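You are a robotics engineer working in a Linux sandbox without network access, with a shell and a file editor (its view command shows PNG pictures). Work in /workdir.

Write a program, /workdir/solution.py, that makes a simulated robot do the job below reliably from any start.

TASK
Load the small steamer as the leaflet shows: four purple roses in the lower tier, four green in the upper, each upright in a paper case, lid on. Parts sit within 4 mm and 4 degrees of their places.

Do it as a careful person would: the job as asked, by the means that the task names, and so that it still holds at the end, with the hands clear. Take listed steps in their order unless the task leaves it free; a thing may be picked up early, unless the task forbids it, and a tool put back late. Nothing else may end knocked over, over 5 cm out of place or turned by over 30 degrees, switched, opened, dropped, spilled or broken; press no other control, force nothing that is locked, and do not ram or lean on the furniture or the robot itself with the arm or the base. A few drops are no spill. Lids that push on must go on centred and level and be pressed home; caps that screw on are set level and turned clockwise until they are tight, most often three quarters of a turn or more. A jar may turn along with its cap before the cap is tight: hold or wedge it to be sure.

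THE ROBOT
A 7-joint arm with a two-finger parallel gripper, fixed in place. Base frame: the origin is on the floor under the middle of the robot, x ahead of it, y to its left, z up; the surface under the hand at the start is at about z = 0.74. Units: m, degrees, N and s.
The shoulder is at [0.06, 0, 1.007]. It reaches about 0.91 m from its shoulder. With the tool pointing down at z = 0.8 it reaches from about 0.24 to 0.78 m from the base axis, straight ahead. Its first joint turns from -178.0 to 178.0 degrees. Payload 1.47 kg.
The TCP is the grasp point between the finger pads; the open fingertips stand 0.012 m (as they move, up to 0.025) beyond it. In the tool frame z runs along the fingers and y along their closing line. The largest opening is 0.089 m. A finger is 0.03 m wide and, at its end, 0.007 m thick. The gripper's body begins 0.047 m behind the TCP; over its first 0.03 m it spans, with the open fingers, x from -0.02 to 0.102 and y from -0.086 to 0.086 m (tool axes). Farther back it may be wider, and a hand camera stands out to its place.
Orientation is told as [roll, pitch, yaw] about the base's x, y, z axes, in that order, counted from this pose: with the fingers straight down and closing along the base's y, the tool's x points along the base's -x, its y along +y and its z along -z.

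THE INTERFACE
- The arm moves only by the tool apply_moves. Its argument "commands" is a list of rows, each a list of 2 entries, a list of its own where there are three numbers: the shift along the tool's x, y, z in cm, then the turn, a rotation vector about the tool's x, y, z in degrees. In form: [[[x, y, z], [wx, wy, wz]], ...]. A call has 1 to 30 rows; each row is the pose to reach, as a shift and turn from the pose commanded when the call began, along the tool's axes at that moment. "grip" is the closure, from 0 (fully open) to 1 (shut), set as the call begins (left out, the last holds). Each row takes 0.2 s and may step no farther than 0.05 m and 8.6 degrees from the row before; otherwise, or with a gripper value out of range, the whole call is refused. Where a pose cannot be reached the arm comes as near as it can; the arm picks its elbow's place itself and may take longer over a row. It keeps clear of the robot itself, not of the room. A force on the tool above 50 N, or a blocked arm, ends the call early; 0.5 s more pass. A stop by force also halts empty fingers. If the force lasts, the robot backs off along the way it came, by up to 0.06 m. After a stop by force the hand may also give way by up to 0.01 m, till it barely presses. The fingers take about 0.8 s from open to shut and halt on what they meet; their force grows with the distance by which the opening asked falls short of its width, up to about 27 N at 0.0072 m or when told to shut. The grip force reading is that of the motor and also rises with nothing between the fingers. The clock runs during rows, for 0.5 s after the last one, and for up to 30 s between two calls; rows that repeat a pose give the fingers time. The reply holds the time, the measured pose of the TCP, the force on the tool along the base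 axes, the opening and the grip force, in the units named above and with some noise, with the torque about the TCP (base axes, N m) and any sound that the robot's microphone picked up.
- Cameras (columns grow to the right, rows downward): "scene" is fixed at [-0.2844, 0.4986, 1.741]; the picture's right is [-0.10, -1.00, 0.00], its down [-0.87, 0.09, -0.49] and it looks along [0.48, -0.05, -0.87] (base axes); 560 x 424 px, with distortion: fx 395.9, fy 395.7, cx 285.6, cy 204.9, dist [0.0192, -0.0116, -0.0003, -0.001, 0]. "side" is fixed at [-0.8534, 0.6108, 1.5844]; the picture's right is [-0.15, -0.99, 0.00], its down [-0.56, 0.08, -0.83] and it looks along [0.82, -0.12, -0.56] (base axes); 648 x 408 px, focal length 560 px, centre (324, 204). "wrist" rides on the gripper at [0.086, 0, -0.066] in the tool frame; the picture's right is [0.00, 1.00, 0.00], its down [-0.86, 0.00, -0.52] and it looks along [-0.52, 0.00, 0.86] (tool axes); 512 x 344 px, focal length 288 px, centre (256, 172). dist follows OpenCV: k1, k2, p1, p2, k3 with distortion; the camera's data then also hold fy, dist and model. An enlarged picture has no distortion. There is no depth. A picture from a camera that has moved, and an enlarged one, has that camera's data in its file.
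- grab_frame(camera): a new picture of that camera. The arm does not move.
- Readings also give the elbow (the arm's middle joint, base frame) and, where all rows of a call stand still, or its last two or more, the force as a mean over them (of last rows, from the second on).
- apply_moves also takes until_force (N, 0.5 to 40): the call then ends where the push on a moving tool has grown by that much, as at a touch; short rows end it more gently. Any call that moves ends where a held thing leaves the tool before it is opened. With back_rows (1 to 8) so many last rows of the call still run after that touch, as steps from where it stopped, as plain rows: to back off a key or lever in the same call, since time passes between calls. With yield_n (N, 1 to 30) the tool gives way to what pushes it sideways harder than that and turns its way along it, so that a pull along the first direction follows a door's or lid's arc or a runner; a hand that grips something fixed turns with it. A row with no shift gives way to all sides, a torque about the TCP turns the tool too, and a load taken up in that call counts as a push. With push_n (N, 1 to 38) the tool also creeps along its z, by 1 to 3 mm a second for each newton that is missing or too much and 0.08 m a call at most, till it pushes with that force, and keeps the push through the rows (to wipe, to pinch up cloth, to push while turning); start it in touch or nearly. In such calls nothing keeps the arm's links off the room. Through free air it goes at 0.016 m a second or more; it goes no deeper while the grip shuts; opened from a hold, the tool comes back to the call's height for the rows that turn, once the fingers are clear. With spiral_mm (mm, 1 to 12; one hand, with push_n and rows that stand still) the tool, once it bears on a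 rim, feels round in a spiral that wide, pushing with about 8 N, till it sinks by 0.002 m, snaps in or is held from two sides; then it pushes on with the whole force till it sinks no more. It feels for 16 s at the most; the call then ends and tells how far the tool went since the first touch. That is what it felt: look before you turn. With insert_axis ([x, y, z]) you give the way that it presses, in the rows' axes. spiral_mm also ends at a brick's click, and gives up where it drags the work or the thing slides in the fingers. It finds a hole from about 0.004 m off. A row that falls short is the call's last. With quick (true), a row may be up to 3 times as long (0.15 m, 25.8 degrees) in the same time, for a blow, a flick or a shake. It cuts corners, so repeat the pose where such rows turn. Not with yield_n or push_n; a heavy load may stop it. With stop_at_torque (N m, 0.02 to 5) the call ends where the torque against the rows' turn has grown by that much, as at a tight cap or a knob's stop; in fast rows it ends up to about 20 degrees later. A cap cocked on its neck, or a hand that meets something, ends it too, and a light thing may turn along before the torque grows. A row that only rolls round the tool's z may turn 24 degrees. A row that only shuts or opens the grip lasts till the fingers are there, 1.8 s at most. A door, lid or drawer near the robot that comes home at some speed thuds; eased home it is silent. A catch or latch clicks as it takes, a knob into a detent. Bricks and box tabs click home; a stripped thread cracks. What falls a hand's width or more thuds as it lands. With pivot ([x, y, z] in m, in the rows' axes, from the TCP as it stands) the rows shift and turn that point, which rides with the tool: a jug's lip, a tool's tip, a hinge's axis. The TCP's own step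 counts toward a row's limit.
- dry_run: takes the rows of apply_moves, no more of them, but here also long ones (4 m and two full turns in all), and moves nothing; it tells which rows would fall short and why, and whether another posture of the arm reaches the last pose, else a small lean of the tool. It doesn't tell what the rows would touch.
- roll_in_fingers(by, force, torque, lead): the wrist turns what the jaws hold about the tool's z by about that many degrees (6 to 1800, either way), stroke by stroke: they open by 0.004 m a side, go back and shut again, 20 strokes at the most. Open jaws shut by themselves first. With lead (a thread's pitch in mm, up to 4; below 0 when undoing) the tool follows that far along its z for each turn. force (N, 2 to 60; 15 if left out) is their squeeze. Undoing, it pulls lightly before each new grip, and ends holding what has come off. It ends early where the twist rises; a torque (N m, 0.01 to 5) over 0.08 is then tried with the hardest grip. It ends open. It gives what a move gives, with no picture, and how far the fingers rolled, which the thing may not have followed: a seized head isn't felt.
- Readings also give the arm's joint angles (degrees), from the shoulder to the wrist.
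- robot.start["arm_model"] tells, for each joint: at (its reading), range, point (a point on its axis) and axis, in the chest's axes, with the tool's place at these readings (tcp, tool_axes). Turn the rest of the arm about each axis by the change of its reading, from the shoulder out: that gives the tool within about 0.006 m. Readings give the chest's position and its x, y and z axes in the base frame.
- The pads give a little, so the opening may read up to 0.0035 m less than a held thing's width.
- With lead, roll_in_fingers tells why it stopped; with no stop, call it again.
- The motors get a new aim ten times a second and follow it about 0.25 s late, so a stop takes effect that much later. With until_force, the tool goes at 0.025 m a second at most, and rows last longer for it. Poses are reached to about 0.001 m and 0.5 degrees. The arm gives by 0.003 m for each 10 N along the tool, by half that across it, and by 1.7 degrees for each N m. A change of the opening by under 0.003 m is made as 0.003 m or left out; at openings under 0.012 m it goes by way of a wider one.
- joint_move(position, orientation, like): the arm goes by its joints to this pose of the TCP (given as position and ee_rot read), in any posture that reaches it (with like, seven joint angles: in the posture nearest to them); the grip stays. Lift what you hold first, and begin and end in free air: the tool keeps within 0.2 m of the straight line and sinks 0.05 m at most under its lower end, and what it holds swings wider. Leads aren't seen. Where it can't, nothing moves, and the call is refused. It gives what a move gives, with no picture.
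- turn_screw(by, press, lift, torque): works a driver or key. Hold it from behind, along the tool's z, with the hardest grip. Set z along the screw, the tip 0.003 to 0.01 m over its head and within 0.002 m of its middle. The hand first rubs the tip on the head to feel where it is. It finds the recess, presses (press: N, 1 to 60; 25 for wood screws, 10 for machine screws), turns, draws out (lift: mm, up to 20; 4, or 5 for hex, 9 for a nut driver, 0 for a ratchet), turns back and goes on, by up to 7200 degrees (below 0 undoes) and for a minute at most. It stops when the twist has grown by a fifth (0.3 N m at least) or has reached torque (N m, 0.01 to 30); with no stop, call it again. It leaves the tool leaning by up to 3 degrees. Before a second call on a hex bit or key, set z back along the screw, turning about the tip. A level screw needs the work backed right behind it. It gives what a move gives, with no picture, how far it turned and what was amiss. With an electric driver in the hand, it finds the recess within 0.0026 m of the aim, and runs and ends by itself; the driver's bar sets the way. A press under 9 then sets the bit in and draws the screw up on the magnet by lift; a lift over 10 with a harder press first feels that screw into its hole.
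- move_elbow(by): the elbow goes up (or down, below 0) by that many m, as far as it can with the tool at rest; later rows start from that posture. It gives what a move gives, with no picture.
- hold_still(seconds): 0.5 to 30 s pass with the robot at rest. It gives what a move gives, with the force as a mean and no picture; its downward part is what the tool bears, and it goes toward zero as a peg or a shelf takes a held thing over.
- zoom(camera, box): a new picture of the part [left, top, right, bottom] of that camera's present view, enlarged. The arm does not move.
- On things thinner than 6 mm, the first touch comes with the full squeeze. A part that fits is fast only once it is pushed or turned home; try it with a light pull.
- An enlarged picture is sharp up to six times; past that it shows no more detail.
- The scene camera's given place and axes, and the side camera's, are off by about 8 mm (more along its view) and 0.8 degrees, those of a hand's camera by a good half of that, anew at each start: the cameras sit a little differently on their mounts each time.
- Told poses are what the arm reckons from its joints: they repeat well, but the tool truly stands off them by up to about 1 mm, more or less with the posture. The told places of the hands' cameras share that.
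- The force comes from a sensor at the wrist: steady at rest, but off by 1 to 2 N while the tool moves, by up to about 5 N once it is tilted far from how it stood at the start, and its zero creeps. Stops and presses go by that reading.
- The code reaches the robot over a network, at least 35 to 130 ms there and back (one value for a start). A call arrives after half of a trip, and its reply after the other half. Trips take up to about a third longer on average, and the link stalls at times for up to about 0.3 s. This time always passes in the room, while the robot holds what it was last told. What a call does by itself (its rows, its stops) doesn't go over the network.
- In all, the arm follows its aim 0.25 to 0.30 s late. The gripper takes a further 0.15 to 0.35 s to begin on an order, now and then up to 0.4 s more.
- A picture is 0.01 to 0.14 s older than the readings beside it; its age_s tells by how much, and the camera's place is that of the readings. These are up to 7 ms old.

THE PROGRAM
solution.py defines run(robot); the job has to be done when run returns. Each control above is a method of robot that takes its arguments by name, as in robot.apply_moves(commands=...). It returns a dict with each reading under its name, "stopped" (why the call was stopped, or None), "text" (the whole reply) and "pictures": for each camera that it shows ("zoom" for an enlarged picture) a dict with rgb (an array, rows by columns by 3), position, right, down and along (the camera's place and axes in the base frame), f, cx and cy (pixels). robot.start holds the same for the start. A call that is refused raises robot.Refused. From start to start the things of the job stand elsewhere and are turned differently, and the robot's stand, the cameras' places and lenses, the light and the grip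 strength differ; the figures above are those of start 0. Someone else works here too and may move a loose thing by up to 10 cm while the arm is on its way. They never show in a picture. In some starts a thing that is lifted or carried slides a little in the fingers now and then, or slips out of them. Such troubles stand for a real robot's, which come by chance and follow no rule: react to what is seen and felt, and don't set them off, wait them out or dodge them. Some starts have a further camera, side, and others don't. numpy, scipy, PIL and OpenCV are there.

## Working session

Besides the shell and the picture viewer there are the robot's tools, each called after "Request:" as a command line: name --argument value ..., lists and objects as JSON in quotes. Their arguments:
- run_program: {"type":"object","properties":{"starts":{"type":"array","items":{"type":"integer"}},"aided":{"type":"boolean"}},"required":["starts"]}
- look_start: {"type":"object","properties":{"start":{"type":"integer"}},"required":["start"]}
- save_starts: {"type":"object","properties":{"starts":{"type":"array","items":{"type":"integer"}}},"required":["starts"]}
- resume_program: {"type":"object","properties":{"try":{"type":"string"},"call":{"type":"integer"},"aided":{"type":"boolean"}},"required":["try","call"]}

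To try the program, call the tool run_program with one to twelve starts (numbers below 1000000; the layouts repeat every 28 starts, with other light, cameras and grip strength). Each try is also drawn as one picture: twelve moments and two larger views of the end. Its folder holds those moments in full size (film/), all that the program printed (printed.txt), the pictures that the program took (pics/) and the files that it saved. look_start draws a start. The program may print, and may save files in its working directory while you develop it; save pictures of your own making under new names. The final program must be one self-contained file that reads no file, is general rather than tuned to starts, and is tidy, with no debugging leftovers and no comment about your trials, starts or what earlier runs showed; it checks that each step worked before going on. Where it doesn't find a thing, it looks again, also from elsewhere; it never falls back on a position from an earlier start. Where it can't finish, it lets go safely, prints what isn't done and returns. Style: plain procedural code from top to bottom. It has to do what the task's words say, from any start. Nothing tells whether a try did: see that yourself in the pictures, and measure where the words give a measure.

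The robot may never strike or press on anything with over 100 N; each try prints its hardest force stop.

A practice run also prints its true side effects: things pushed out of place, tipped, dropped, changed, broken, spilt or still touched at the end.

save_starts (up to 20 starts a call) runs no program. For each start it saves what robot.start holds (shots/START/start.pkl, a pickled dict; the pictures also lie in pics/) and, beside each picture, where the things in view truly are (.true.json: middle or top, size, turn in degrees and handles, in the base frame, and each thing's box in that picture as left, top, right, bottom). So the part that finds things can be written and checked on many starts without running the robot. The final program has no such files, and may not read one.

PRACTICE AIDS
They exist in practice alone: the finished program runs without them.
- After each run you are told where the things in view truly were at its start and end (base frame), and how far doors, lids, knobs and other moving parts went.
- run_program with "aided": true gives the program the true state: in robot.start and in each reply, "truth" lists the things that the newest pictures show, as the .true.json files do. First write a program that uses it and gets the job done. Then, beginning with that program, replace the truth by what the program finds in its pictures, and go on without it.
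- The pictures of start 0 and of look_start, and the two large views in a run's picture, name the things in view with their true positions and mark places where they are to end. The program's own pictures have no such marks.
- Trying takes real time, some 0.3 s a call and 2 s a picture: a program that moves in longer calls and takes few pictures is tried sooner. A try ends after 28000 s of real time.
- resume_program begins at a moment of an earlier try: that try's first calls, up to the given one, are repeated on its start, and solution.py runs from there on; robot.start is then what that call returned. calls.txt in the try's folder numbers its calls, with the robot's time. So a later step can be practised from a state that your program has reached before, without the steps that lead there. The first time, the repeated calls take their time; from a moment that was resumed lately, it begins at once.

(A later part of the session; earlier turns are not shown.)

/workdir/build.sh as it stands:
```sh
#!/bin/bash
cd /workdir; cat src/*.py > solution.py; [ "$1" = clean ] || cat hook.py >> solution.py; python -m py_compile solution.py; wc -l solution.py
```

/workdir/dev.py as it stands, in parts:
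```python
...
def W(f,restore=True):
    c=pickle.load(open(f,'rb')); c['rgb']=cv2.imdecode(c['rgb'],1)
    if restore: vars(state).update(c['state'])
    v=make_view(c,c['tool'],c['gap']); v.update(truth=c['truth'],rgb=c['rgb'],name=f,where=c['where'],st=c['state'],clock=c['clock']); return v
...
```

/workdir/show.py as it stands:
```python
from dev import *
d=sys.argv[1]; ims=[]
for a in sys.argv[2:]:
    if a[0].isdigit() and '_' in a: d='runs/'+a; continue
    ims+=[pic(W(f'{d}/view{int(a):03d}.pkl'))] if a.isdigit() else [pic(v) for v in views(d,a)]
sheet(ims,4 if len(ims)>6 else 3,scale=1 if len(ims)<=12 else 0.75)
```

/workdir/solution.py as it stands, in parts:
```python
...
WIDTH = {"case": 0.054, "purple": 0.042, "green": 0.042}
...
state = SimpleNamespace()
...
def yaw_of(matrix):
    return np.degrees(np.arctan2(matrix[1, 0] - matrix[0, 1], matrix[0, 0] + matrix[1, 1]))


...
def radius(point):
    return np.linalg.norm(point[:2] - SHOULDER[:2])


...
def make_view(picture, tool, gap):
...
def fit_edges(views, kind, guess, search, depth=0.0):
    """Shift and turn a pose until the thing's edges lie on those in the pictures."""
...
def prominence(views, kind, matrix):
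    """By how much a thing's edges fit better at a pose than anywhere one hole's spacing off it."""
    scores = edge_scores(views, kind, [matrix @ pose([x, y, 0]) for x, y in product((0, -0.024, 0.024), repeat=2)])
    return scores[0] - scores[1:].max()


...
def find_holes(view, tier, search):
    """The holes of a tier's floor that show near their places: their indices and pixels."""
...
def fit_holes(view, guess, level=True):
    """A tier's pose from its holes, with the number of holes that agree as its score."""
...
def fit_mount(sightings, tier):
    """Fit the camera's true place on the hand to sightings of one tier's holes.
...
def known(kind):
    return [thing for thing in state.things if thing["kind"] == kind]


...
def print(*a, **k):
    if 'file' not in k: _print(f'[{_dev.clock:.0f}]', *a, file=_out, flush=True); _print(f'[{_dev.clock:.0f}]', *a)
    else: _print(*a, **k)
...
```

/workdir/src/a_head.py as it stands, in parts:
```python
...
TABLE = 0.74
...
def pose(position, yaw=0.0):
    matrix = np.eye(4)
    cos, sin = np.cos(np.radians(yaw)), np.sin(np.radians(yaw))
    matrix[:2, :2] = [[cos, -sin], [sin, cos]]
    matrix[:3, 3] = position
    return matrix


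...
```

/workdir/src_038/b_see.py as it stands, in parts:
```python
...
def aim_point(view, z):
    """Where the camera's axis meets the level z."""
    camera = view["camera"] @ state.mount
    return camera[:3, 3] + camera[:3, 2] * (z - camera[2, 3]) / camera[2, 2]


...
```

```bash
cd /workdir && ./L 041_start66 0 130 | cut -c1-220 | head -90; cat runs/041_start66/printed.txt
```

```text
[2] take_posture/move 5 p [ 3. 177.] [ 460. 1072.] err [0. 0. 0.1] 0.0 gap 0.0888 0.0 F [-0.2, 0.2, 0.0] 
[8] calibrate/locate/search/travel/move 8 p [ 3. -0.] [ 529. 1080.] err [-0.7 0.5 -0.3] 0.1 gap 0.0888 0.0 F [0.0, -0.1, 0.0] 
[8] VIEW 0 calibrate/locate/search
[12] calibrate/look_at/travel/move 12 p [-20. 0.] [609. 986.] err [ 0.7 -0.8 -0.1] 0.3 gap 0.0888 0.0 F [0.0, 0.0, 0.1] 
[12] VIEW 1 calibrate/look_at
[15] calibrate/look_at/travel/move 10 p [-21. 46.] [620. 928.] err [-0.5 0.7 0.2] 0.4 gap 0.0888 0.0 F [0.0, 0.0, 0.1] 
[15] VIEW 2 calibrate/look_at
[18] calibrate/look_at/travel/move 11 p [-19. 89.] [637. 899.] err [ 0.2 -0.4 -0.3] 0.0 gap 0.0888 0.1 F [0.2, 0.1, 0.2] 
[18] VIEW 3 calibrate/look_at
[23] calibrate/look_at/travel/move 20 p [-20. -0.] [635. 880.] err [-0.2 0.2 -0.1] 0.2 gap 0.0888 0.0 F [0.1, 0.1, 0.1] 
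[23] VIEW 4 calibrate/look_at
[26] calibrate/look_at/travel/move 11 p [-19. -46.] [626. 928.] err [ 0.8 -0.1 0.1] 0.4 gap 0.0888 0.0 F [-0.1, 0.1, 0.0] 
[27] VIEW 5 calibrate/look_at
[30] calibrate/look_at/travel/move 11 p [-21. -90.] [640. 900.] err [ 0.1 -0.6 0.1] 0.4 gap 0.0888 0.0 F [0.1, 0.0, 0.2] 
[30] VIEW 6 calibrate/look_at
[30] Setback: the pictures of the tier do not agree
[35] calibrate/locate/search/travel/move 20 p [-21. 0.] [ 529. 1080.] err [-0.8 -0.3 0.1] 0.1 gap 0.0888 0.1 F [0.0, 0.1, 0.2] 
[35] VIEW 7 calibrate/locate/search
[39] calibrate/look_at/travel/move 9 p [-22. 0.] [618. 986.] err [ 0.1 0.5 -0.1] 0.4 gap 0.0888 0.1 F [0.0, 0.3, 0.2] 
[39] VIEW 8 calibrate/look_at
[42] calibrate/look_at/travel/move 10 p [-23. 46.] [630. 928.] err [ 0.1 -0.5 0.1] 0.2 gap 0.0888 0.1 F [0.1, 0.0, 0.2] 
[42] VIEW 9 calibrate/look_at
[45] calibrate/look_at/travel/move 11 p [-21. 89.] [648. 899.] err [ 0. 0.4 -0.5] 0.4 gap 0.0888 0.1 F [0.0, 0.1, 0.5] 
[45] VIEW 10 calibrate/look_at
[50] calibrate/look_at/travel/move 20 p [-22. 0.] [644. 881.] err [-0.6 -0.5 0.4] 0.2 gap 0.0888 0.0 F [0.2, 0.1, 0.1] 
[50] VIEW 11 calibrate/look_at
[53] calibrate/look_at/travel/move 11 p [-21. -46.] [634. 928.] err [0.8 0.4 0.3] 0.3 gap 0.0888 0.1 F [0.1, 0.2, 0.2] 
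[54] VIEW 12 calibrate/look_at
[58] calibrate/look_at/travel/move 11 p [-23. -89.] [649. 900.] err [0. 0. 0.2] 0.3 gap 0.0888 0.1 F [0.2, 0.0, 0.2] 
[58] VIEW 13 calibrate/look_at
[62] search/travel/move 20 p [-23. -0.] [ 530. 1080.] err [0. 0.7 0.5] 0.3 gap 0.0888 0.1 F [0.2, 0.0, 0.1] 
[63] VIEW 14 search
[68] search/travel/move 10 p [-3. 0.] [ 529. 1079.] err [-0.7 -0.2 -1.4] 0.4 gap 0.0888 0.0 F [0.1, -0.1, 0.2] 
[68] VIEW 15 search
[72] search/travel/move 10 p [17. -0.] [ 530. 1081.] err [ 0.1 -0.4 1.1] 0.2 gap 0.0888 0.0 F [0.4, 0.0, 0.3] 
[72] VIEW 16 search
[76] search/travel/move 10 p [37. 0.] [ 530. 1080.] err [-0.1 0.2 0.5] 0.3 gap 0.0888 0.0 F [0.4, 0.0, 0.3] 
[76] VIEW 17 search
[81] search/travel/move 10 p [57. -0.] [ 530. 1080.] err [-0.4 -0.1 0.5] 0.4 gap 0.0888 0.1 F [0.3, 0.0, 0.3] 
[81] VIEW 18 search
[85] search/travel/move 10 p [77. 0.] [ 530. 1081.] err [ 0. -0.4 0.7] 0.3 gap 0.0888 0.0 F [0.2, 0.0, 0.1] 
[85] VIEW 19 search
[92] search/travel/move 21 p [17. 0.] [ 530. 1080.] err [ 0.3 -0.1 -0.7] 0.3 gap 0.0888 0.1 F [0.1, -0.1, 0.4] 
[97] search/travel/move 21 p [-43. 0.] [ 529. 1080.] err [-1.6 0.2 0.1] 0.2 gap 0.0888 0.1 F [0.2, 0.1, 0.0] 
[98] VIEW 20 search
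[102] search/travel/move 10 p [-63. -0.] [ 530. 1080.] err [-0. -0.3 -0.3] 0.4 gap 0.0888 0.1 F [0.5, 0.1, 0.3] 
[102] VIEW 21 search
[107] search/travel/move 10 p [-83. 0.] [ 530. 1081.] err [-0.2 0.3 0.6] 0.2 gap 0.0888 0.1 F [0.2, 0.1, 0.2] 
[108] VIEW 22 search
[113] search/travel/move 12 p [-61. -0.] [ 641. 1079.] err [ 0.6 -1.2 -1. ] 0.4 gap 0.0888 0.0 F [0.1, 0.1, 0.0] 
[114] VIEW 23 search
[118] search/travel/move 12 p [-39. 0.] [ 639. 1080.] err [-1.1 0.8 -0.3] 0.4 gap 0.0888 0.1 F [0.3, 0.0, 0.0] 
[118] VIEW 24 search
[123] search/travel/move 12 p [-17. -0.] [ 641. 1080.] err [ 1.4 -0.1 0.2] 0.4 gap 0.0888 0.1 F [0.4, -0.1, 0.2] 
[123] VIEW 25 search
[128] search/travel/move 12 p [ 5. -0.] [ 639. 1082.] err [-1.4 0.7 1.6] 0.2 gap 0.0888 0.0 F [0.2, -0.4, 0.2] 
[128] VIEW 26 search
inside | | | 0
hand 0.58 [ 0.3 -0.8] 15
hand 0.57 [-0.3 -0.1] 15
inside c0.76 [ 0.3 -0.8] | | | 1
hand 0.65 [ 0.5 -0.5] 10
hand 0.75 [ 0.5 -0.5] 10
inside c0.77 [ 0.3 -0.9] | c0.75 [0.2 0. ] | | 2
hand 0.63 [-0.4 -0.6] 15
hand 0.56 [-0.7 0. ] 15
inside c0.76 [ 0.4 -0.8] | c0.74 [0.2 0. ] | c0.75 [ 0.2 -0.2] | 3
hand 0.69 [ 0.8 -0.3] 10
hand 0.64 [ 0.3 -0.3] 10
inside c0.74 [ 0.3 -0.8] | c0.75 [0.2 0.1] | c0.76 [ 0.1 -0.1] | c0.74 [0.1 0.1] 4
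hand 0.54 [-0.9 -0.5] 15
hand 0.5 [-0. -0.9] 15
inside c0.60 [ 0.2 -0.7] p0.73 [-1.1 1.4] | c0.74 [0.2 0. ] | c0.77 [ 0.2 -0.3] | c0.73 [ 0.2 -0. ] 5
hand 0.54 [ 1.3 -0.4] 10
hand 0.56 [ 1.1 -0.3] 10
inside c0.58 [ 0.1 -0.7] p0.73 [-1.1 1.3] | c0.66 [-0.3 0.6] p0.68 [ 1.5 -1. ] | c0.77 [-0. -0.3] | c0.73 [-0. 0.] 6
hand 0.07 [ 5. -0.8] 10
inside c0.63 [ 0. -0.8] p0.76 [-1.2 1.2] | c0.65 [-0.2 0.5] p0.67 [ 2.3 -0.8] | c0.74 [-0.1 -0.2] | c0.77 [-0. 0.1] 6
inside c0.61 [ 0.1 -0.8] p0.72 [-1.2 1.3] | c0.63 [-0.9 0.8] p0.68 [ 0.8 -0.6] | c0.75 [ 0.1 -0.2] | c0.71 [0.1 0. ] 6
hand 0.53 [-0.2 -0.2] 10
hand 0.5 [-0.1 -0.3] 10
inside c0.57 [ 0.2 -0.7] p0.73 [-1.3 1.5] | c0.68 [-0.8 0.8] p0.68 [ 0.6 -0.6] | c0.72 [ 0.5 -0.5] p0.65 [ 1.3 -2.5] | c0.72 [0.2 0.1] 7
inside c0.58 [ 0.1 -0.7] p0.74 [-1.1 1.3] | c0.69 [-0.9 0.8] p0.67 [ 0.7 -0.5] | c0.70 [-0.1 0.6] p0.63 [ 0.3 -1.2] | c0.72 [0. 0.] 7
hand 0.55 [ 1.3 -1.2] 0
hand 0.5 [ 1.5 -1.5] 0
inside c0.62 [ 0.2 -0.8] p0.73 [-1.3 1.4] | c0.60 [-0.9 0.8] p0.67 [ 0.7 -0.5] | c0.70 [-0. 0.6] p0.63 [ 0.6 -1.1] | c0.62 [ 0.1 -0. ] p0.62 [-1.3 2.1] 8
inside c0.65 [ 0.2 -0.8] p0.73 [-1.2 1.3] | c0.65 [-0.9 0.8] p0.68 [ 0.7 -0.6] | c0.73 [-0. 0.6] p0.66 [ 0.3 -1. ] | c0.62 [ 1.3 -1.3] p0.63 [-0.3 0.7] 8
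inside c0.64 [ 0.2 -0.7] p0.72 [-1.2 1.4] | c0.64 [-0.8 0.9] p0.68 [ 0.6 -0.7] | c0.71 [-0. 0.7] p0.64 [ 0.2 -0.9] | c0.65 [ 1.3 -1.2] p0.65 [0.2 0.3] 8
inside | | | 0
hand 0.69 [-1.1 -0.6] 15
[30] Setback: the pictures of the tier do not agree
[194] Setback: the tier is not in the hand
[565] Setback: the purple rose has slid in the fingers
[1286] The steamer is loaded.
[1286] end; real 1804 views 142
```

```bash
cd /workdir && ./build.sh clean && python - <<'E'
import ast,re
src=open('solution.py').read()
t=ast.parse(src)
names=[n.id for n in ast.walk(t) if isinstance(n,ast.Name) and isinstance(n.ctx,ast.Load)]
from collections import Counter
c=Counter(names)
for n in t.body:
    if isinstance(n,(ast.FunctionDef,ast.ClassDef)) and c[n.name]==0: print('unused def',n.name)
    if isinstance(n,ast.Assign):
        for x in ast.walk(n):
            if isinstance(x,ast.Name) and isinstance(x.ctx,ast.Store) and c[x.id]==0: print('unused const',x.id)
    if isinstance(n,(ast.Import,ast.ImportFrom)):
        for a in n.names:
            if c[(a.asname or a.name)]==0: print('unused import',a.name)
    if isinstance(n,ast.FunctionDef):
        st={x.id for x in ast.walk(n) if isinstance(x,ast.Name) and isinstance(x.ctx,ast.Store)}|{a.arg for a in n.args.args}
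        ld={x.id for x in ast.walk(n) if isinstance(x,ast.Name) and isinstance(x.ctx,ast.Load)}
        if st-ld-{'_'}: print('unused local',n.name,st-ld)
L=src.splitlines()
print(len(L),'lines; >120:',sum(len(l)>120 for l in L),'max',max(map(len,L)))
for i,l in enumerate(L):
    if len(l)>120: print(i+1,len(l),l.strip()[:70])
print(re.findall(r'\n\n\n\n+',src), re.findall(r'[^\n]\n\n# -----',src).__len__(), [i for i,l in enumerate(L) if l!=l.rstrip()])
print(sorted(set(re.findall(r'state\.(\w+)',src))))
E
```

```text
1434 solution.py
unused def run
1434 lines; >120: 10 max 130
48 122 NAMES = {"pan": "pan", "tier": "tier", "lid": "lid", "case": "paper ca
306 122 offset, score = summit(cv2.matchTemplate(patch, flatten(view, drawing,
307 130 fits.append({"kind": kind, "pose": pose(carry_points(guess, [*(offset 
451 127 if strength > 0.04 and abs(offset).max() < size - 1 and free[row + rou
776 121 note(state.robot.joint_move(position=polar(angle, 0.48, 1.08).tolist()
835 126 stops = [hand_pose(polar(angle, distance, 1.08 - 0.06 * offset), angle
837 125 nearby = [k for k, stop in enumerate(stops) if min((apart(stop, seen) 
939 125 holding = state.gap > CLOSED[kind] + 0.0018 or match_round(view or loo
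1245 130 return max(spots, key=lambda spot: min([0.05] + [distance_to(thing, ca
1341 125 grip = hand_pose([0, 0, 0.015 * np.sin(np.radians(tilt))], 0, tilt) @ 
[] 0 []
['corrections', 'doubts', 'force', 'gap', 'held', 'inside', 'joints', 'mount', 'robot', 'seen', 'shades', 'squeeze', 'stack', 'things', 'tool', 'tried', 'white']
```

```bash
cd /workdir && cat hook.py | head -80; python - <<'E'
import pickle,glob
for n in range(0,14):
    d=pickle.load(open(f'runs/041_start66/view{n:03d}.pkl','rb'))
    if n==0: print(d.keys() if isinstance(d,dict) else type(d))
    tr=d.get('truth') if isinstance(d,dict) else None
    if tr: print(n,[(t.get('name'),t.get('middle') or t.get('top')) for t in tr if 'tier' in str(t.get('name'))])
E
```

```text
# ---- development only
import pickle as _pk, sys as _sys, time as _time
np.set_printoptions(precision=2, suppress=True, linewidth=200)
_log = []; _out = open('log.txt', 'w'); _dev = SimpleNamespace(clock=0, truth=None, t0=_time.time())
def _say(*a): print(f'[{_dev.clock:.0f}]', *a, file=_out, flush=True)
def _stack():
    f, n = _sys._getframe(2), []
    while f and f.f_code.co_name != 'run':
        if f.f_code.co_name[0] not in '_<' and f.f_code.co_name not in ('persist', 'glide', 'send'): n.append(f.f_code.co_name)
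        f = f.f_back
    return '/'.join(n[::-1])
_note = note
def note(reply):
    _dev.clock = reply['clock']; _dev.reply = reply
    if _dev.clock > 2000: raise SystemError('too long')
    return _note(reply)
_send = send
def send(poses, gap=None, **o):
    r = _send(poses, gap, **o)
    _say(_stack(), len(poses), 'p', to_polar(state.tool)[[0, 3]].round(), (to_polar(state.tool)[1:3] * 1000).round(), 'err', ((state.tool - poses[-1])[:3, 3] * 1000).round(1), round(miss(poses[-1])[1], 1), 'gap', state.gap, state.squeeze, 'F', _dev.reply['ft_force'], 'q', np.round(state.joints).astype(int), r or '', _dev.reply.get('sound', _dev.reply.get('sounds', '')))
    return r
def look():
    r = state.robot.grab_frame(camera="wrist"); p = r["pictures"]["wrist"]
    rec = dict(p, rgb=cv2.imencode('.png', np.asarray(p['rgb']))[1], tool=state.tool, gap=state.gap, truth=r.get('truth'), where=_stack(), clock=_dev.clock,
               state={k: v for k, v in vars(state).items() if k not in ('robot', 'shades')})
    _pk.dump(rec, open(f'view{len(_log):03d}.pkl', 'wb')); _say('VIEW', len(_log), rec['where']); _log.append(1)
    return make_view(p, state.tool, state.gap)
_inspect = inspect
def inspect():
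    _inspect()
    print('inside', ' | '.join(' '.join(f"{t['kind'][0]}{t['score']:.2f} {((t['pose']-s)[:2,3]*1000).round(1)}" for t in state.inside if apart(t['pose'], s) < 0.025) for s in slots()), len(state.inside), file=_out, flush=True)
_release = release
def release():
    if _EXTRA and state.held['kind'] in WIDTH:
        k, P = state.held['kind'], held_pose(); S = min(slots(), key=lambda s: apart(s, P))
        a = match_round(look(), k, P, 0.008); set_gap(LOOSE[k]); P2 = P.copy()
        if k != 'case': P2[2, 3] = S[2, 3] + CASE_FLOOR
        b = match_round(look(), k, P2, 0.008)
        _say('RELEASE', k, 'model', ((P - S)[:3, 3] * 1000).round(1), f"before {a['score']:.2f}", ((a['pose'] - S)[:2, 3] * 1000).round(1), f"after {b['score']:.2f}", ((b['pose'] - S)[:2, 3] * 1000).round(1))
        state.held = None; rise()
    else: _release()
_EXTRA = False
_print = print
def print(*a, **k):
    if 'file' not in k: _print(f'[{_dev.clock:.0f}]', *a, file=_out, flush=True); _print(f'[{_dev.clock:.0f}]', *a)
    else: _print(*a, **k)
_run = run
def run(robot):
    try: _run(robot)
    finally: print('end; real', round(_time.time() - _dev.t0), 'views', len(_log))
def _mm(a): return (np.asarray(a) * 1000).round(1)
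def slant_of(m): return np.degrees(np.arccos(min(1.0, abs(m[2, 2]))))
_csih = check_seat_in_hand
def check_seat_in_hand(view):
    s = match_round(view, state.held['kind'], held_pose(), 0.005)
    print('hand', round(s['score'], 2), _mm(between(held_pose(), s['pose'])[:2, 3]), round(slant_of(state.held['grasp'])), file=_out)
    return _csih(view)
_mos = measure_on_steamer
def measure_on_steamer(s):
    seat = s['pose']; r = _mos(s)
    _say('seated', r, s['kind'], _mm(step_between(seat, s['pose'])[0]), step_between(seat, s['pose'])[1], 'from pan', _mm((s['pose'] - state.stack[0]['pose'])[:2, 3]))
    return r
dict_keys(['position', 'right', 'down', 'along', 'f', 'cx', 'cy', 'age_s', 'rgb', 'tool', 'gap', 'truth', 'where', 'clock', 'state'])
0 [('small steamer tier', None), ('small steamer tier', None)]
1 [('small steamer tier', None), ('small steamer tier', None)]
2 [('small steamer tier', None), ('small steamer tier', None)]
3 [('small steamer tier', None), ('small steamer tier', None)]
4 [('small steamer tier', None), ('small steamer tier', None)]
5 [('small steamer tier', None), ('small steamer tier', None)]
6 [('small steamer tier', None), ('small steamer tier', None)]
7 [('small steamer tier', None), ('small steamer tier', None)]
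8 [('small steamer tier', None), ('small steamer tier', None)]
9 [('small steamer tier', None), ('small steamer tier', None)]
10 [('small steamer tier', None), ('small steamer tier', None)]
11 [('small steamer tier', None), ('small steamer tier', None)]
12 [('small steamer tier', None), ('small steamer tier', None)]
13 [('small steamer tier', None), ('small steamer tier', None)]
```

```bash
cd /workdir && python - <<'E'
import pickle,glob
for n in range(0,14):
    d=pickle.load(open(f'runs/041_start66/view{n:03d}.pkl','rb'))
    tr=d.get('truth')
    print(n,[{k:v for k,v in t.items() if k not in('name','size','box','handles')} for t in tr if 'tier' in str(t.get('name'))])
E
python show.py runs/041_start66 1 2 3 4 5 6
```

```text
0 [{'centre': [0.667, 0.389, 0.776], 'yaw': -98.0, 'tilt': 0, 'foot_top_z': [0.74, 0.812]}, {'centre': [0.66, -0.245, 0.776], 'yaw': -90.0, 'tilt': 0, 'foot_top_z': [0.74, 0.812]}]
1 [{'centre': [0.667, 0.389, 0.776], 'yaw': -98.0, 'tilt': 0, 'foot_top_z': [0.74, 0.812]}, {'centre': [0.66, -0.245, 0.776], 'yaw': -90.0, 'tilt': 0, 'foot_top_z': [0.74, 0.812]}]
2 [{'centre': [0.667, 0.389, 0.776], 'yaw': -98.0, 'tilt': 0, 'foot_top_z': [0.74, 0.812]}, {'centre': [0.66, -0.245, 0.776], 'yaw': -90.0, 'tilt': 0, 'foot_top_z': [0.74, 0.812]}]
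3 [{'centre': [0.667, 0.389, 0.776], 'yaw': -98.0, 'tilt': 0, 'foot_top_z': [0.74, 0.812]}, {'centre': [0.66, -0.245, 0.776], 'yaw': -90.0, 'tilt': 0, 'foot_top_z': [0.74, 0.812]}]
4 [{'centre': [0.667, 0.389, 0.776], 'yaw': -98.0, 'tilt': 0, 'foot_top_z': [0.74, 0.812]}, {'centre': [0.66, -0.245, 0.776], 'yaw': -90.0, 'tilt': 0, 'foot_top_z': [0.74, 0.812]}]
5 [{'centre': [0.667, 0.389, 0.776], 'yaw': -98.0, 'tilt': 0, 'foot_top_z': [0.74, 0.812]}, {'centre': [0.66, -0.245, 0.776], 'yaw': -90.0, 'tilt': 0, 'foot_top_z': [0.74, 0.812]}]
6 [{'centre': [0.667, 0.389, 0.776], 'yaw': -98.0, 'tilt': 0, 'foot_top_z': [0.74, 0.812]}, {'centre': [0.66, -0.245, 0.776], 'yaw': -90.0, 'tilt': 0, 'foot_top_z': [0.74, 0.812]}]
7 [{'centre': [0.667, 0.389, 0.776], 'yaw': -98.0, 'tilt': 0, 'foot_top_z': [0.74, 0.812]}, {'centre': [0.66, -0.245, 0.776], 'yaw': -90.0, 'tilt': 0, 'foot_top_z': [0.74, 0.812]}]
8 [{'centre': [0.667, 0.389, 0.776], 'yaw': -98.0, 'tilt': 0, 'foot_top_z': [0.74, 0.812]}, {'centre': [0.66, -0.245, 0.776], 'yaw': -90.0, 'tilt': 0, 'foot_top_z': [0.74, 0.812]}]
9 [{'centre': [0.667, 0.389, 0.776], 'yaw': -98.0, 'tilt': 0, 'foot_top_z': [0.74, 0.812]}, {'centre': [0.66, -0.245, 0.776], 'yaw': -90.0, 'tilt': 0, 'foot_top_z': [0.74, 0.812]}]
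10 [{'centre': [0.667, 0.389, 0.776], 'yaw': -98.0, 'tilt': 0, 'foot_top_z': [0.74, 0.812]}, {'centre': [0.66, -0.245, 0.776], 'yaw': -90.0, 'tilt': 0, 'foot_top_z': [0.74, 0.812]}]
11 [{'centre': [0.667, 0.389, 0.776], 'yaw': -98.0, 'tilt': 0, 'foot_top_z': [0.74, 0.812]}, {'centre': [0.66, -0.245, 0.776], 'yaw': -90.0, 'tilt': 0, 'foot_top_z': [0.74, 0.812]}]
12 [{'centre': [0.667, 0.389, 0.776], 'yaw': -98.0, 'tilt': 0, 'foot_top_z': [0.74, 0.812]}, {'centre': [0.66, -0.245, 0.776], 'yaw': -90.0, 'tilt': 0, 'foot_top_z': [0.74, 0.812]}]
13 [{'centre': [0.667, 0.389, 0.776], 'yaw': -98.0, 'tilt': 0, 'foot_top_z': [0.74, 0.812]}, {'centre': [0.66, -0.245, 0.776], 'yaw': -90.0, 'tilt': 0, 'foot_top_z': [0.74, 0.812]}]
```

View /workdir/v/t.png

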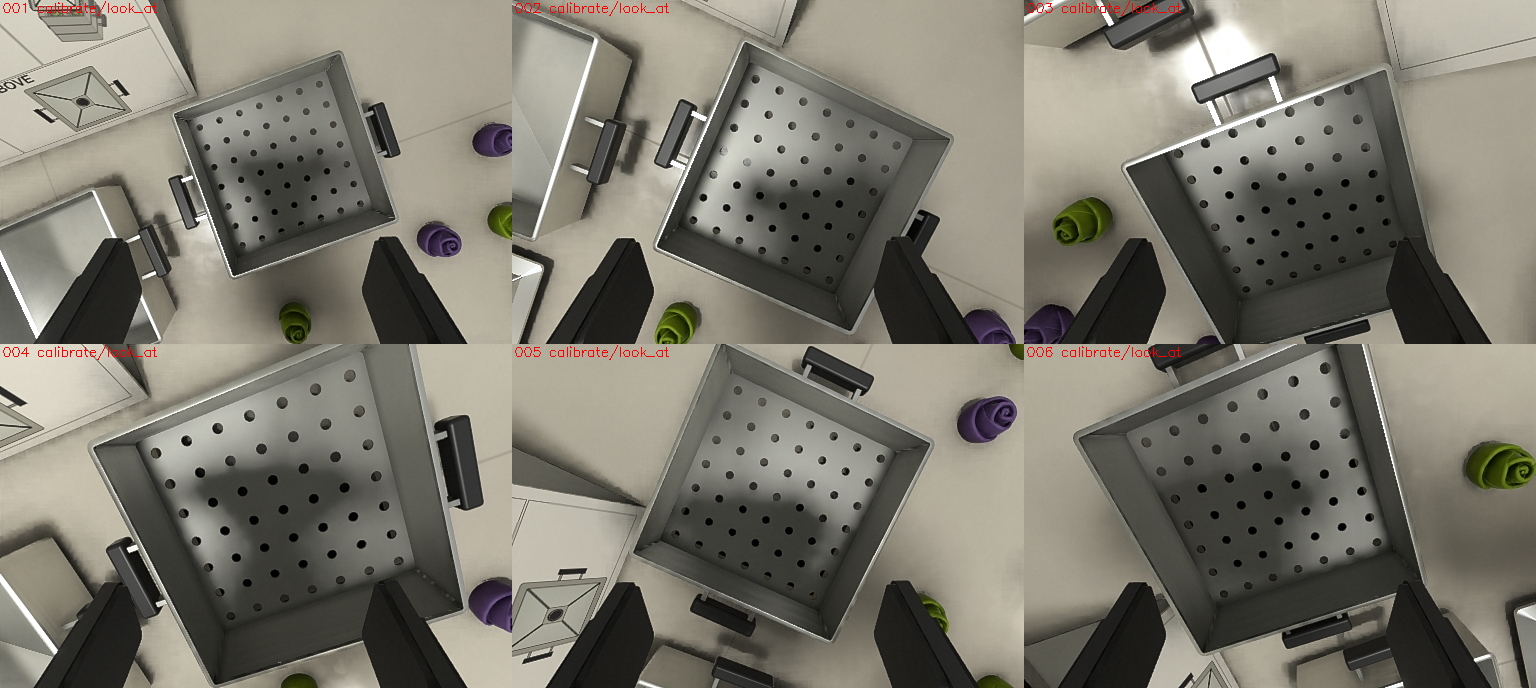

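```bash
cd /workdir && cat dev.py | head -40; cat > x7.py <<'E'
import pickle, numpy as np, cv2
import solution as S
from solution import *
np.set_printoptions(precision=3, suppress=True)
def load(n):
    d=pickle.load(open(f'runs/041_start66/view{n:03d}.pkl','rb')); d['rgb']=cv2.imdecode(d['rgb'],1)
    return d
d=load(1); vars(state).update(d['state'])
print([(t['kind'],t['pose'][:3,3],round(yaw_of(t['pose']),1),round(t['score'],2)) for t in state.things if t['kind'] not in WIDTH])
tier=min(known('tier'),key=lambda t:radius(t['pose'][:3,3]))['pose']; sightings=[]
for n in range(1,7):
    d=load(n); view=make_view(d,d['tool'],d['gap'])
    e=fit_edges([view],'tier',tier,0.015)
    seen=fit_holes(view,e['pose'],level=False)
    print(n,e['pose'][:3,3],round(e['score'],2),seen['pose'][:3,3],seen['score'],round(prominence([view],'tier',seen['pose']),3))
    if seen['score']>=20:
        sightings.append((view,*find_holes(view,seen['pose'],0.003))); tier,err=fit_mount(sightings,tier); print('   ',tier[:3,3],err)
E
python x7.py
```

```text
import glob,pickle,json,sys,time,numpy as np,cv2
src=''.join(open(f).read() for f in sorted(glob.glob('/workdir/src/*.py')))
exec(compile(src,'sol','exec'),globals())
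np.set_printoptions(precision=2,suppress=True,linewidth=200)
def setm(m):
    state.mount=pose(m[:3])@turn(np.degrees(m[3:6]))
def V(f):
    c=pickle.load(open(f,'rb')); T=pose(c['tp']); T[:3,:3]=c['tR']
    v=make_view(c,T,c['gap']); v['truth']=c['truth']; v['rgb']=c['rgb']; v['name']=f; return v
def white(vs):
    state.white=np.median(np.concatenate([v['colour'][v['grey']>np.median(v['grey'])][::20] for v in vs]),0)
def alltruth(vs):
    d={}
    for v in vs:
        for t in v['truth'] or []: d[(t['name'],*np.round(t['centre'],2))]=t
    return list(d.values())
KN={'case':'case','purple':'purple','green':'green','tier':'tier','pan':'pan'}
def old():
    for d in sorted(glob.glob('runs/009*')):
        state.mount=pickle.load(open(d+'/M.pk','rb')); vs=[V(f) for f in sorted(glob.glob(d+'/s*.pkl'))]; white(vs); yield d,vs
def W(f,restore=True):
    c=pickle.load(open(f,'rb')); c['rgb']=cv2.imdecode(c['rgb'],1)
    if restore: vars(state).update(c['state'])
    v=make_view(c,c['tool'],c['gap']); v.update(truth=c['truth'],rgb=c['rgb'],name=f,where=c['where'],st=c['state'],clock=c['clock']); return v
def views(d,pat=''):
    for f in sorted(glob.glob(d+'/view*.pkl')):
        if pat in pickle.load(open(f,'rb'))['where']: yield W(f)
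def sheet(ims,cols=4,out='v/t.png',scale=1):
    ims=[np.ascontiguousarray(i) for i in ims]; ims+=[0*ims[0]]*(-len(ims)%cols)
    im=np.vstack([np.hstack(ims[i:i+cols]) for i in range(0,len(ims),cols)]); cv2.imwrite(out,cv2.resize(im,None,fx=scale,fy=scale,interpolation=cv2.INTER_AREA))
def pic(v,txt=''):
    im=v['rgb'][:,:,::-1].copy(); cv2.putText(im,v['name'][-7:-4]+' '+v['where'][-30:]+' '+txt,(2,12),0,0.45,(0,0,255),1); return im
def draw(v,im,P,kind,col=(0,255,0)):
    if kind in WIDTH:
        a=np.linspace(0,6.28,30); r,z=(RIM_RADIUS,RIM_HEIGHT) if kind=='case' else (0.021,0.01)
        cv2.polylines(im,[np.round(project(v,carry_points(P,np.c_[r*np.cos(a),r*np.sin(a),0*a+z]))*16).astype(np.int32)],True,col,1,cv2.LINE_AA,4)
    else:
        for e in project(v,carry_points(P,edges_of(kind))): cv2.line(im,*[tuple(np.round(p*16).astype(int).clip(-30000,30000).tolist()) for p in e],col,1,cv2.LINE_AA,4)
    return im
def slant_of(m): return np.degrees(np.arccos(min(1.0, abs(m[2, 2]))))
[('pan', array([0.611, 0.022, 0.74 ]), np.float64(93.7), np.float32(0.5)), ('tier', array([ 0.659, -0.212,  0.74 ]), np.float64(0.3), np.float32(0.27))]
1 [ 0.658 -0.214  0.74 ] 0.26 [ 0.658 -0.218  0.742] 39 -0.05
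    [ 0.658 -0.218  0.74 ] 0.09877033918660061
2 [ 0.658 -0.233  0.74 ] 0.26 [ 0.658 -0.233  0.74 ] 0 0.027
3 [ 0.659 -0.229  0.74 ] 0.21 [ 0.658 -0.224  0.741] 37 -0.127
    [ 0.661 -0.221  0.74 ] 0.13429963096039899
4 [ 0.662 -0.213  0.74 ] 0.24 [ 0.66  -0.221  0.739] 33 -0.066
    [ 0.661 -0.221  0.74 ] 0.16884552474796521
5 [ 0.662 -0.221  0.74 ] 0.24 [ 0.661 -0.221  0.738] 38 -0.024
    [ 0.661 -0.221  0.74 ] 0.21124343264730783
6 [ 0.661 -0.245  0.74 ] 0.29 [ 0.661 -0.244  0.74 ] 41 0.077
    [ 0.66  -0.225  0.74 ] 2.512593480254232
```

```bash
cd /workdir && cat > x7.py <<'E'
from dev import *
import re
for d in sorted(glob.glob('runs/041*')+glob.glob('runs/038*')):
    log=open(d+'/log.txt').read()
    nums=[int(n) for n in re.findall(r'VIEW (\d+) \S*measure/look_at',log)]
    out=[]
    for a,b in zip(nums[::2],nums[1::2]):
        vs=[W(f'{d}/view{n:03d}.pkl') for n in (a,b)]
        aim=aim_point(vs[0],TABLE+0.03)
        c=[t for t in state.things if t['kind'] in('pan','tier','lid')]
        t=min(c,key=lambda t:np.linalg.norm(t['pose'][:2,3]-aim[:2]))
        if t['kind']=='lid': continue
        f=[fit_edges(vs,t['kind'],fit_edges(vs,t['kind'],t['pose']@pose([0,0,0],y),0.012)['pose'],0.006) for y in(0,90)]
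        out.append(f"{t['kind']} {f[0]['score']:.2f}/{f[1]['score']:.2f}")
    print(d,out,flush=True)
E
timeout 560 python x7.py
```

```text
runs/038_start62 ['pan 0.45/0.35', 'tier 0.44/0.30', 'tier 0.43/0.31']
runs/038_start64 ['pan 0.47/0.36', 'tier 0.44/0.33', 'tier 0.45/0.30']
runs/038_start66 ['pan 0.44/0.31', 'tier 0.44/0.31', 'tier 0.46/0.31']
runs/038_start68 ['pan 0.38/0.27', 'tier 0.37/0.28', 'tier 0.39/0.27']
runs/038_start70 ['pan 0.44/0.33', 'tier 0.43/0.31', 'tier 0.43/0.30']
runs/038_start71 ['pan 0.43/0.30', 'tier 0.42/0.31', 'tier 0.42/0.29']
runs/038_start72 ['pan 0.44/0.34', 'tier 0.44/0.32', 'tier 0.44/0.30']
runs/038_start73 ['pan 0.43/0.31', 'tier 0.43/0.29', 'tier 0.41/0.28']
runs/038_start74 ['pan 0.39/0.28', 'tier 0.39/0.28', 'tier 0.42/0.28']
runs/038_start75 ['pan 0.45/0.32', 'tier 0.43/0.31', 'pan 0.45/0.32', 'tier 0.43/0.30', 'tier 0.42/0.29']
runs/041_start66 ['pan 0.44/0.31', 'tier 0.44/0.31', 'pan 0.44/0.32', 'tier 0.44/0.31', 'tier 0.45/0.31']
runs/041_start74 ['pan 0.39/0.28', 'tier 0.39/0.28', 'tier 0.42/0.28']
runs/041_start76 ['pan 0.41/0.30', 'tier 0.41/0.29', 'pan 0.41/0.30', 'tier 0.40/0.27', 'tier 0.41/0.28']
runs/041_start77 ['pan 0.45/0.32', 'tier 0.43/0.30', 'tier 0.44/0.30']
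runs/041_start78 ['pan 0.38/0.27', 'tier 0.41/0.29', 'tier 0.40/0.27']
runs/041_start79 ['pan 0.44/0.31', 'tier 0.41/0.30', 'tier 0.42/0.30']
runs/041_start80 ['pan 0.46/0.34', 'tier 0.45/0.33', 'tier 0.44/0.30']
runs/041_start81 ['pan 0.43/0.31', 'tier 0.44/0.31', 'tier 0.41/0.29']
runs/041_start82 ['pan 0.45/0.32', 'tier 0.46/0.33', 'tier 0.47/0.33']
runs/041_start83 ['pan 0.42/0.32', 'tier 0.45/0.31', 'tier 0.42/0.32']
runs/041_start84 ['pan 0.44/0.31', 'tier 0.41/0.29', 'tier 0.41/0.29']
runs/041_start85 ['pan 0.42/0.31', 'tier 0.42/0.28', 'tier 0.40/0.26']
```

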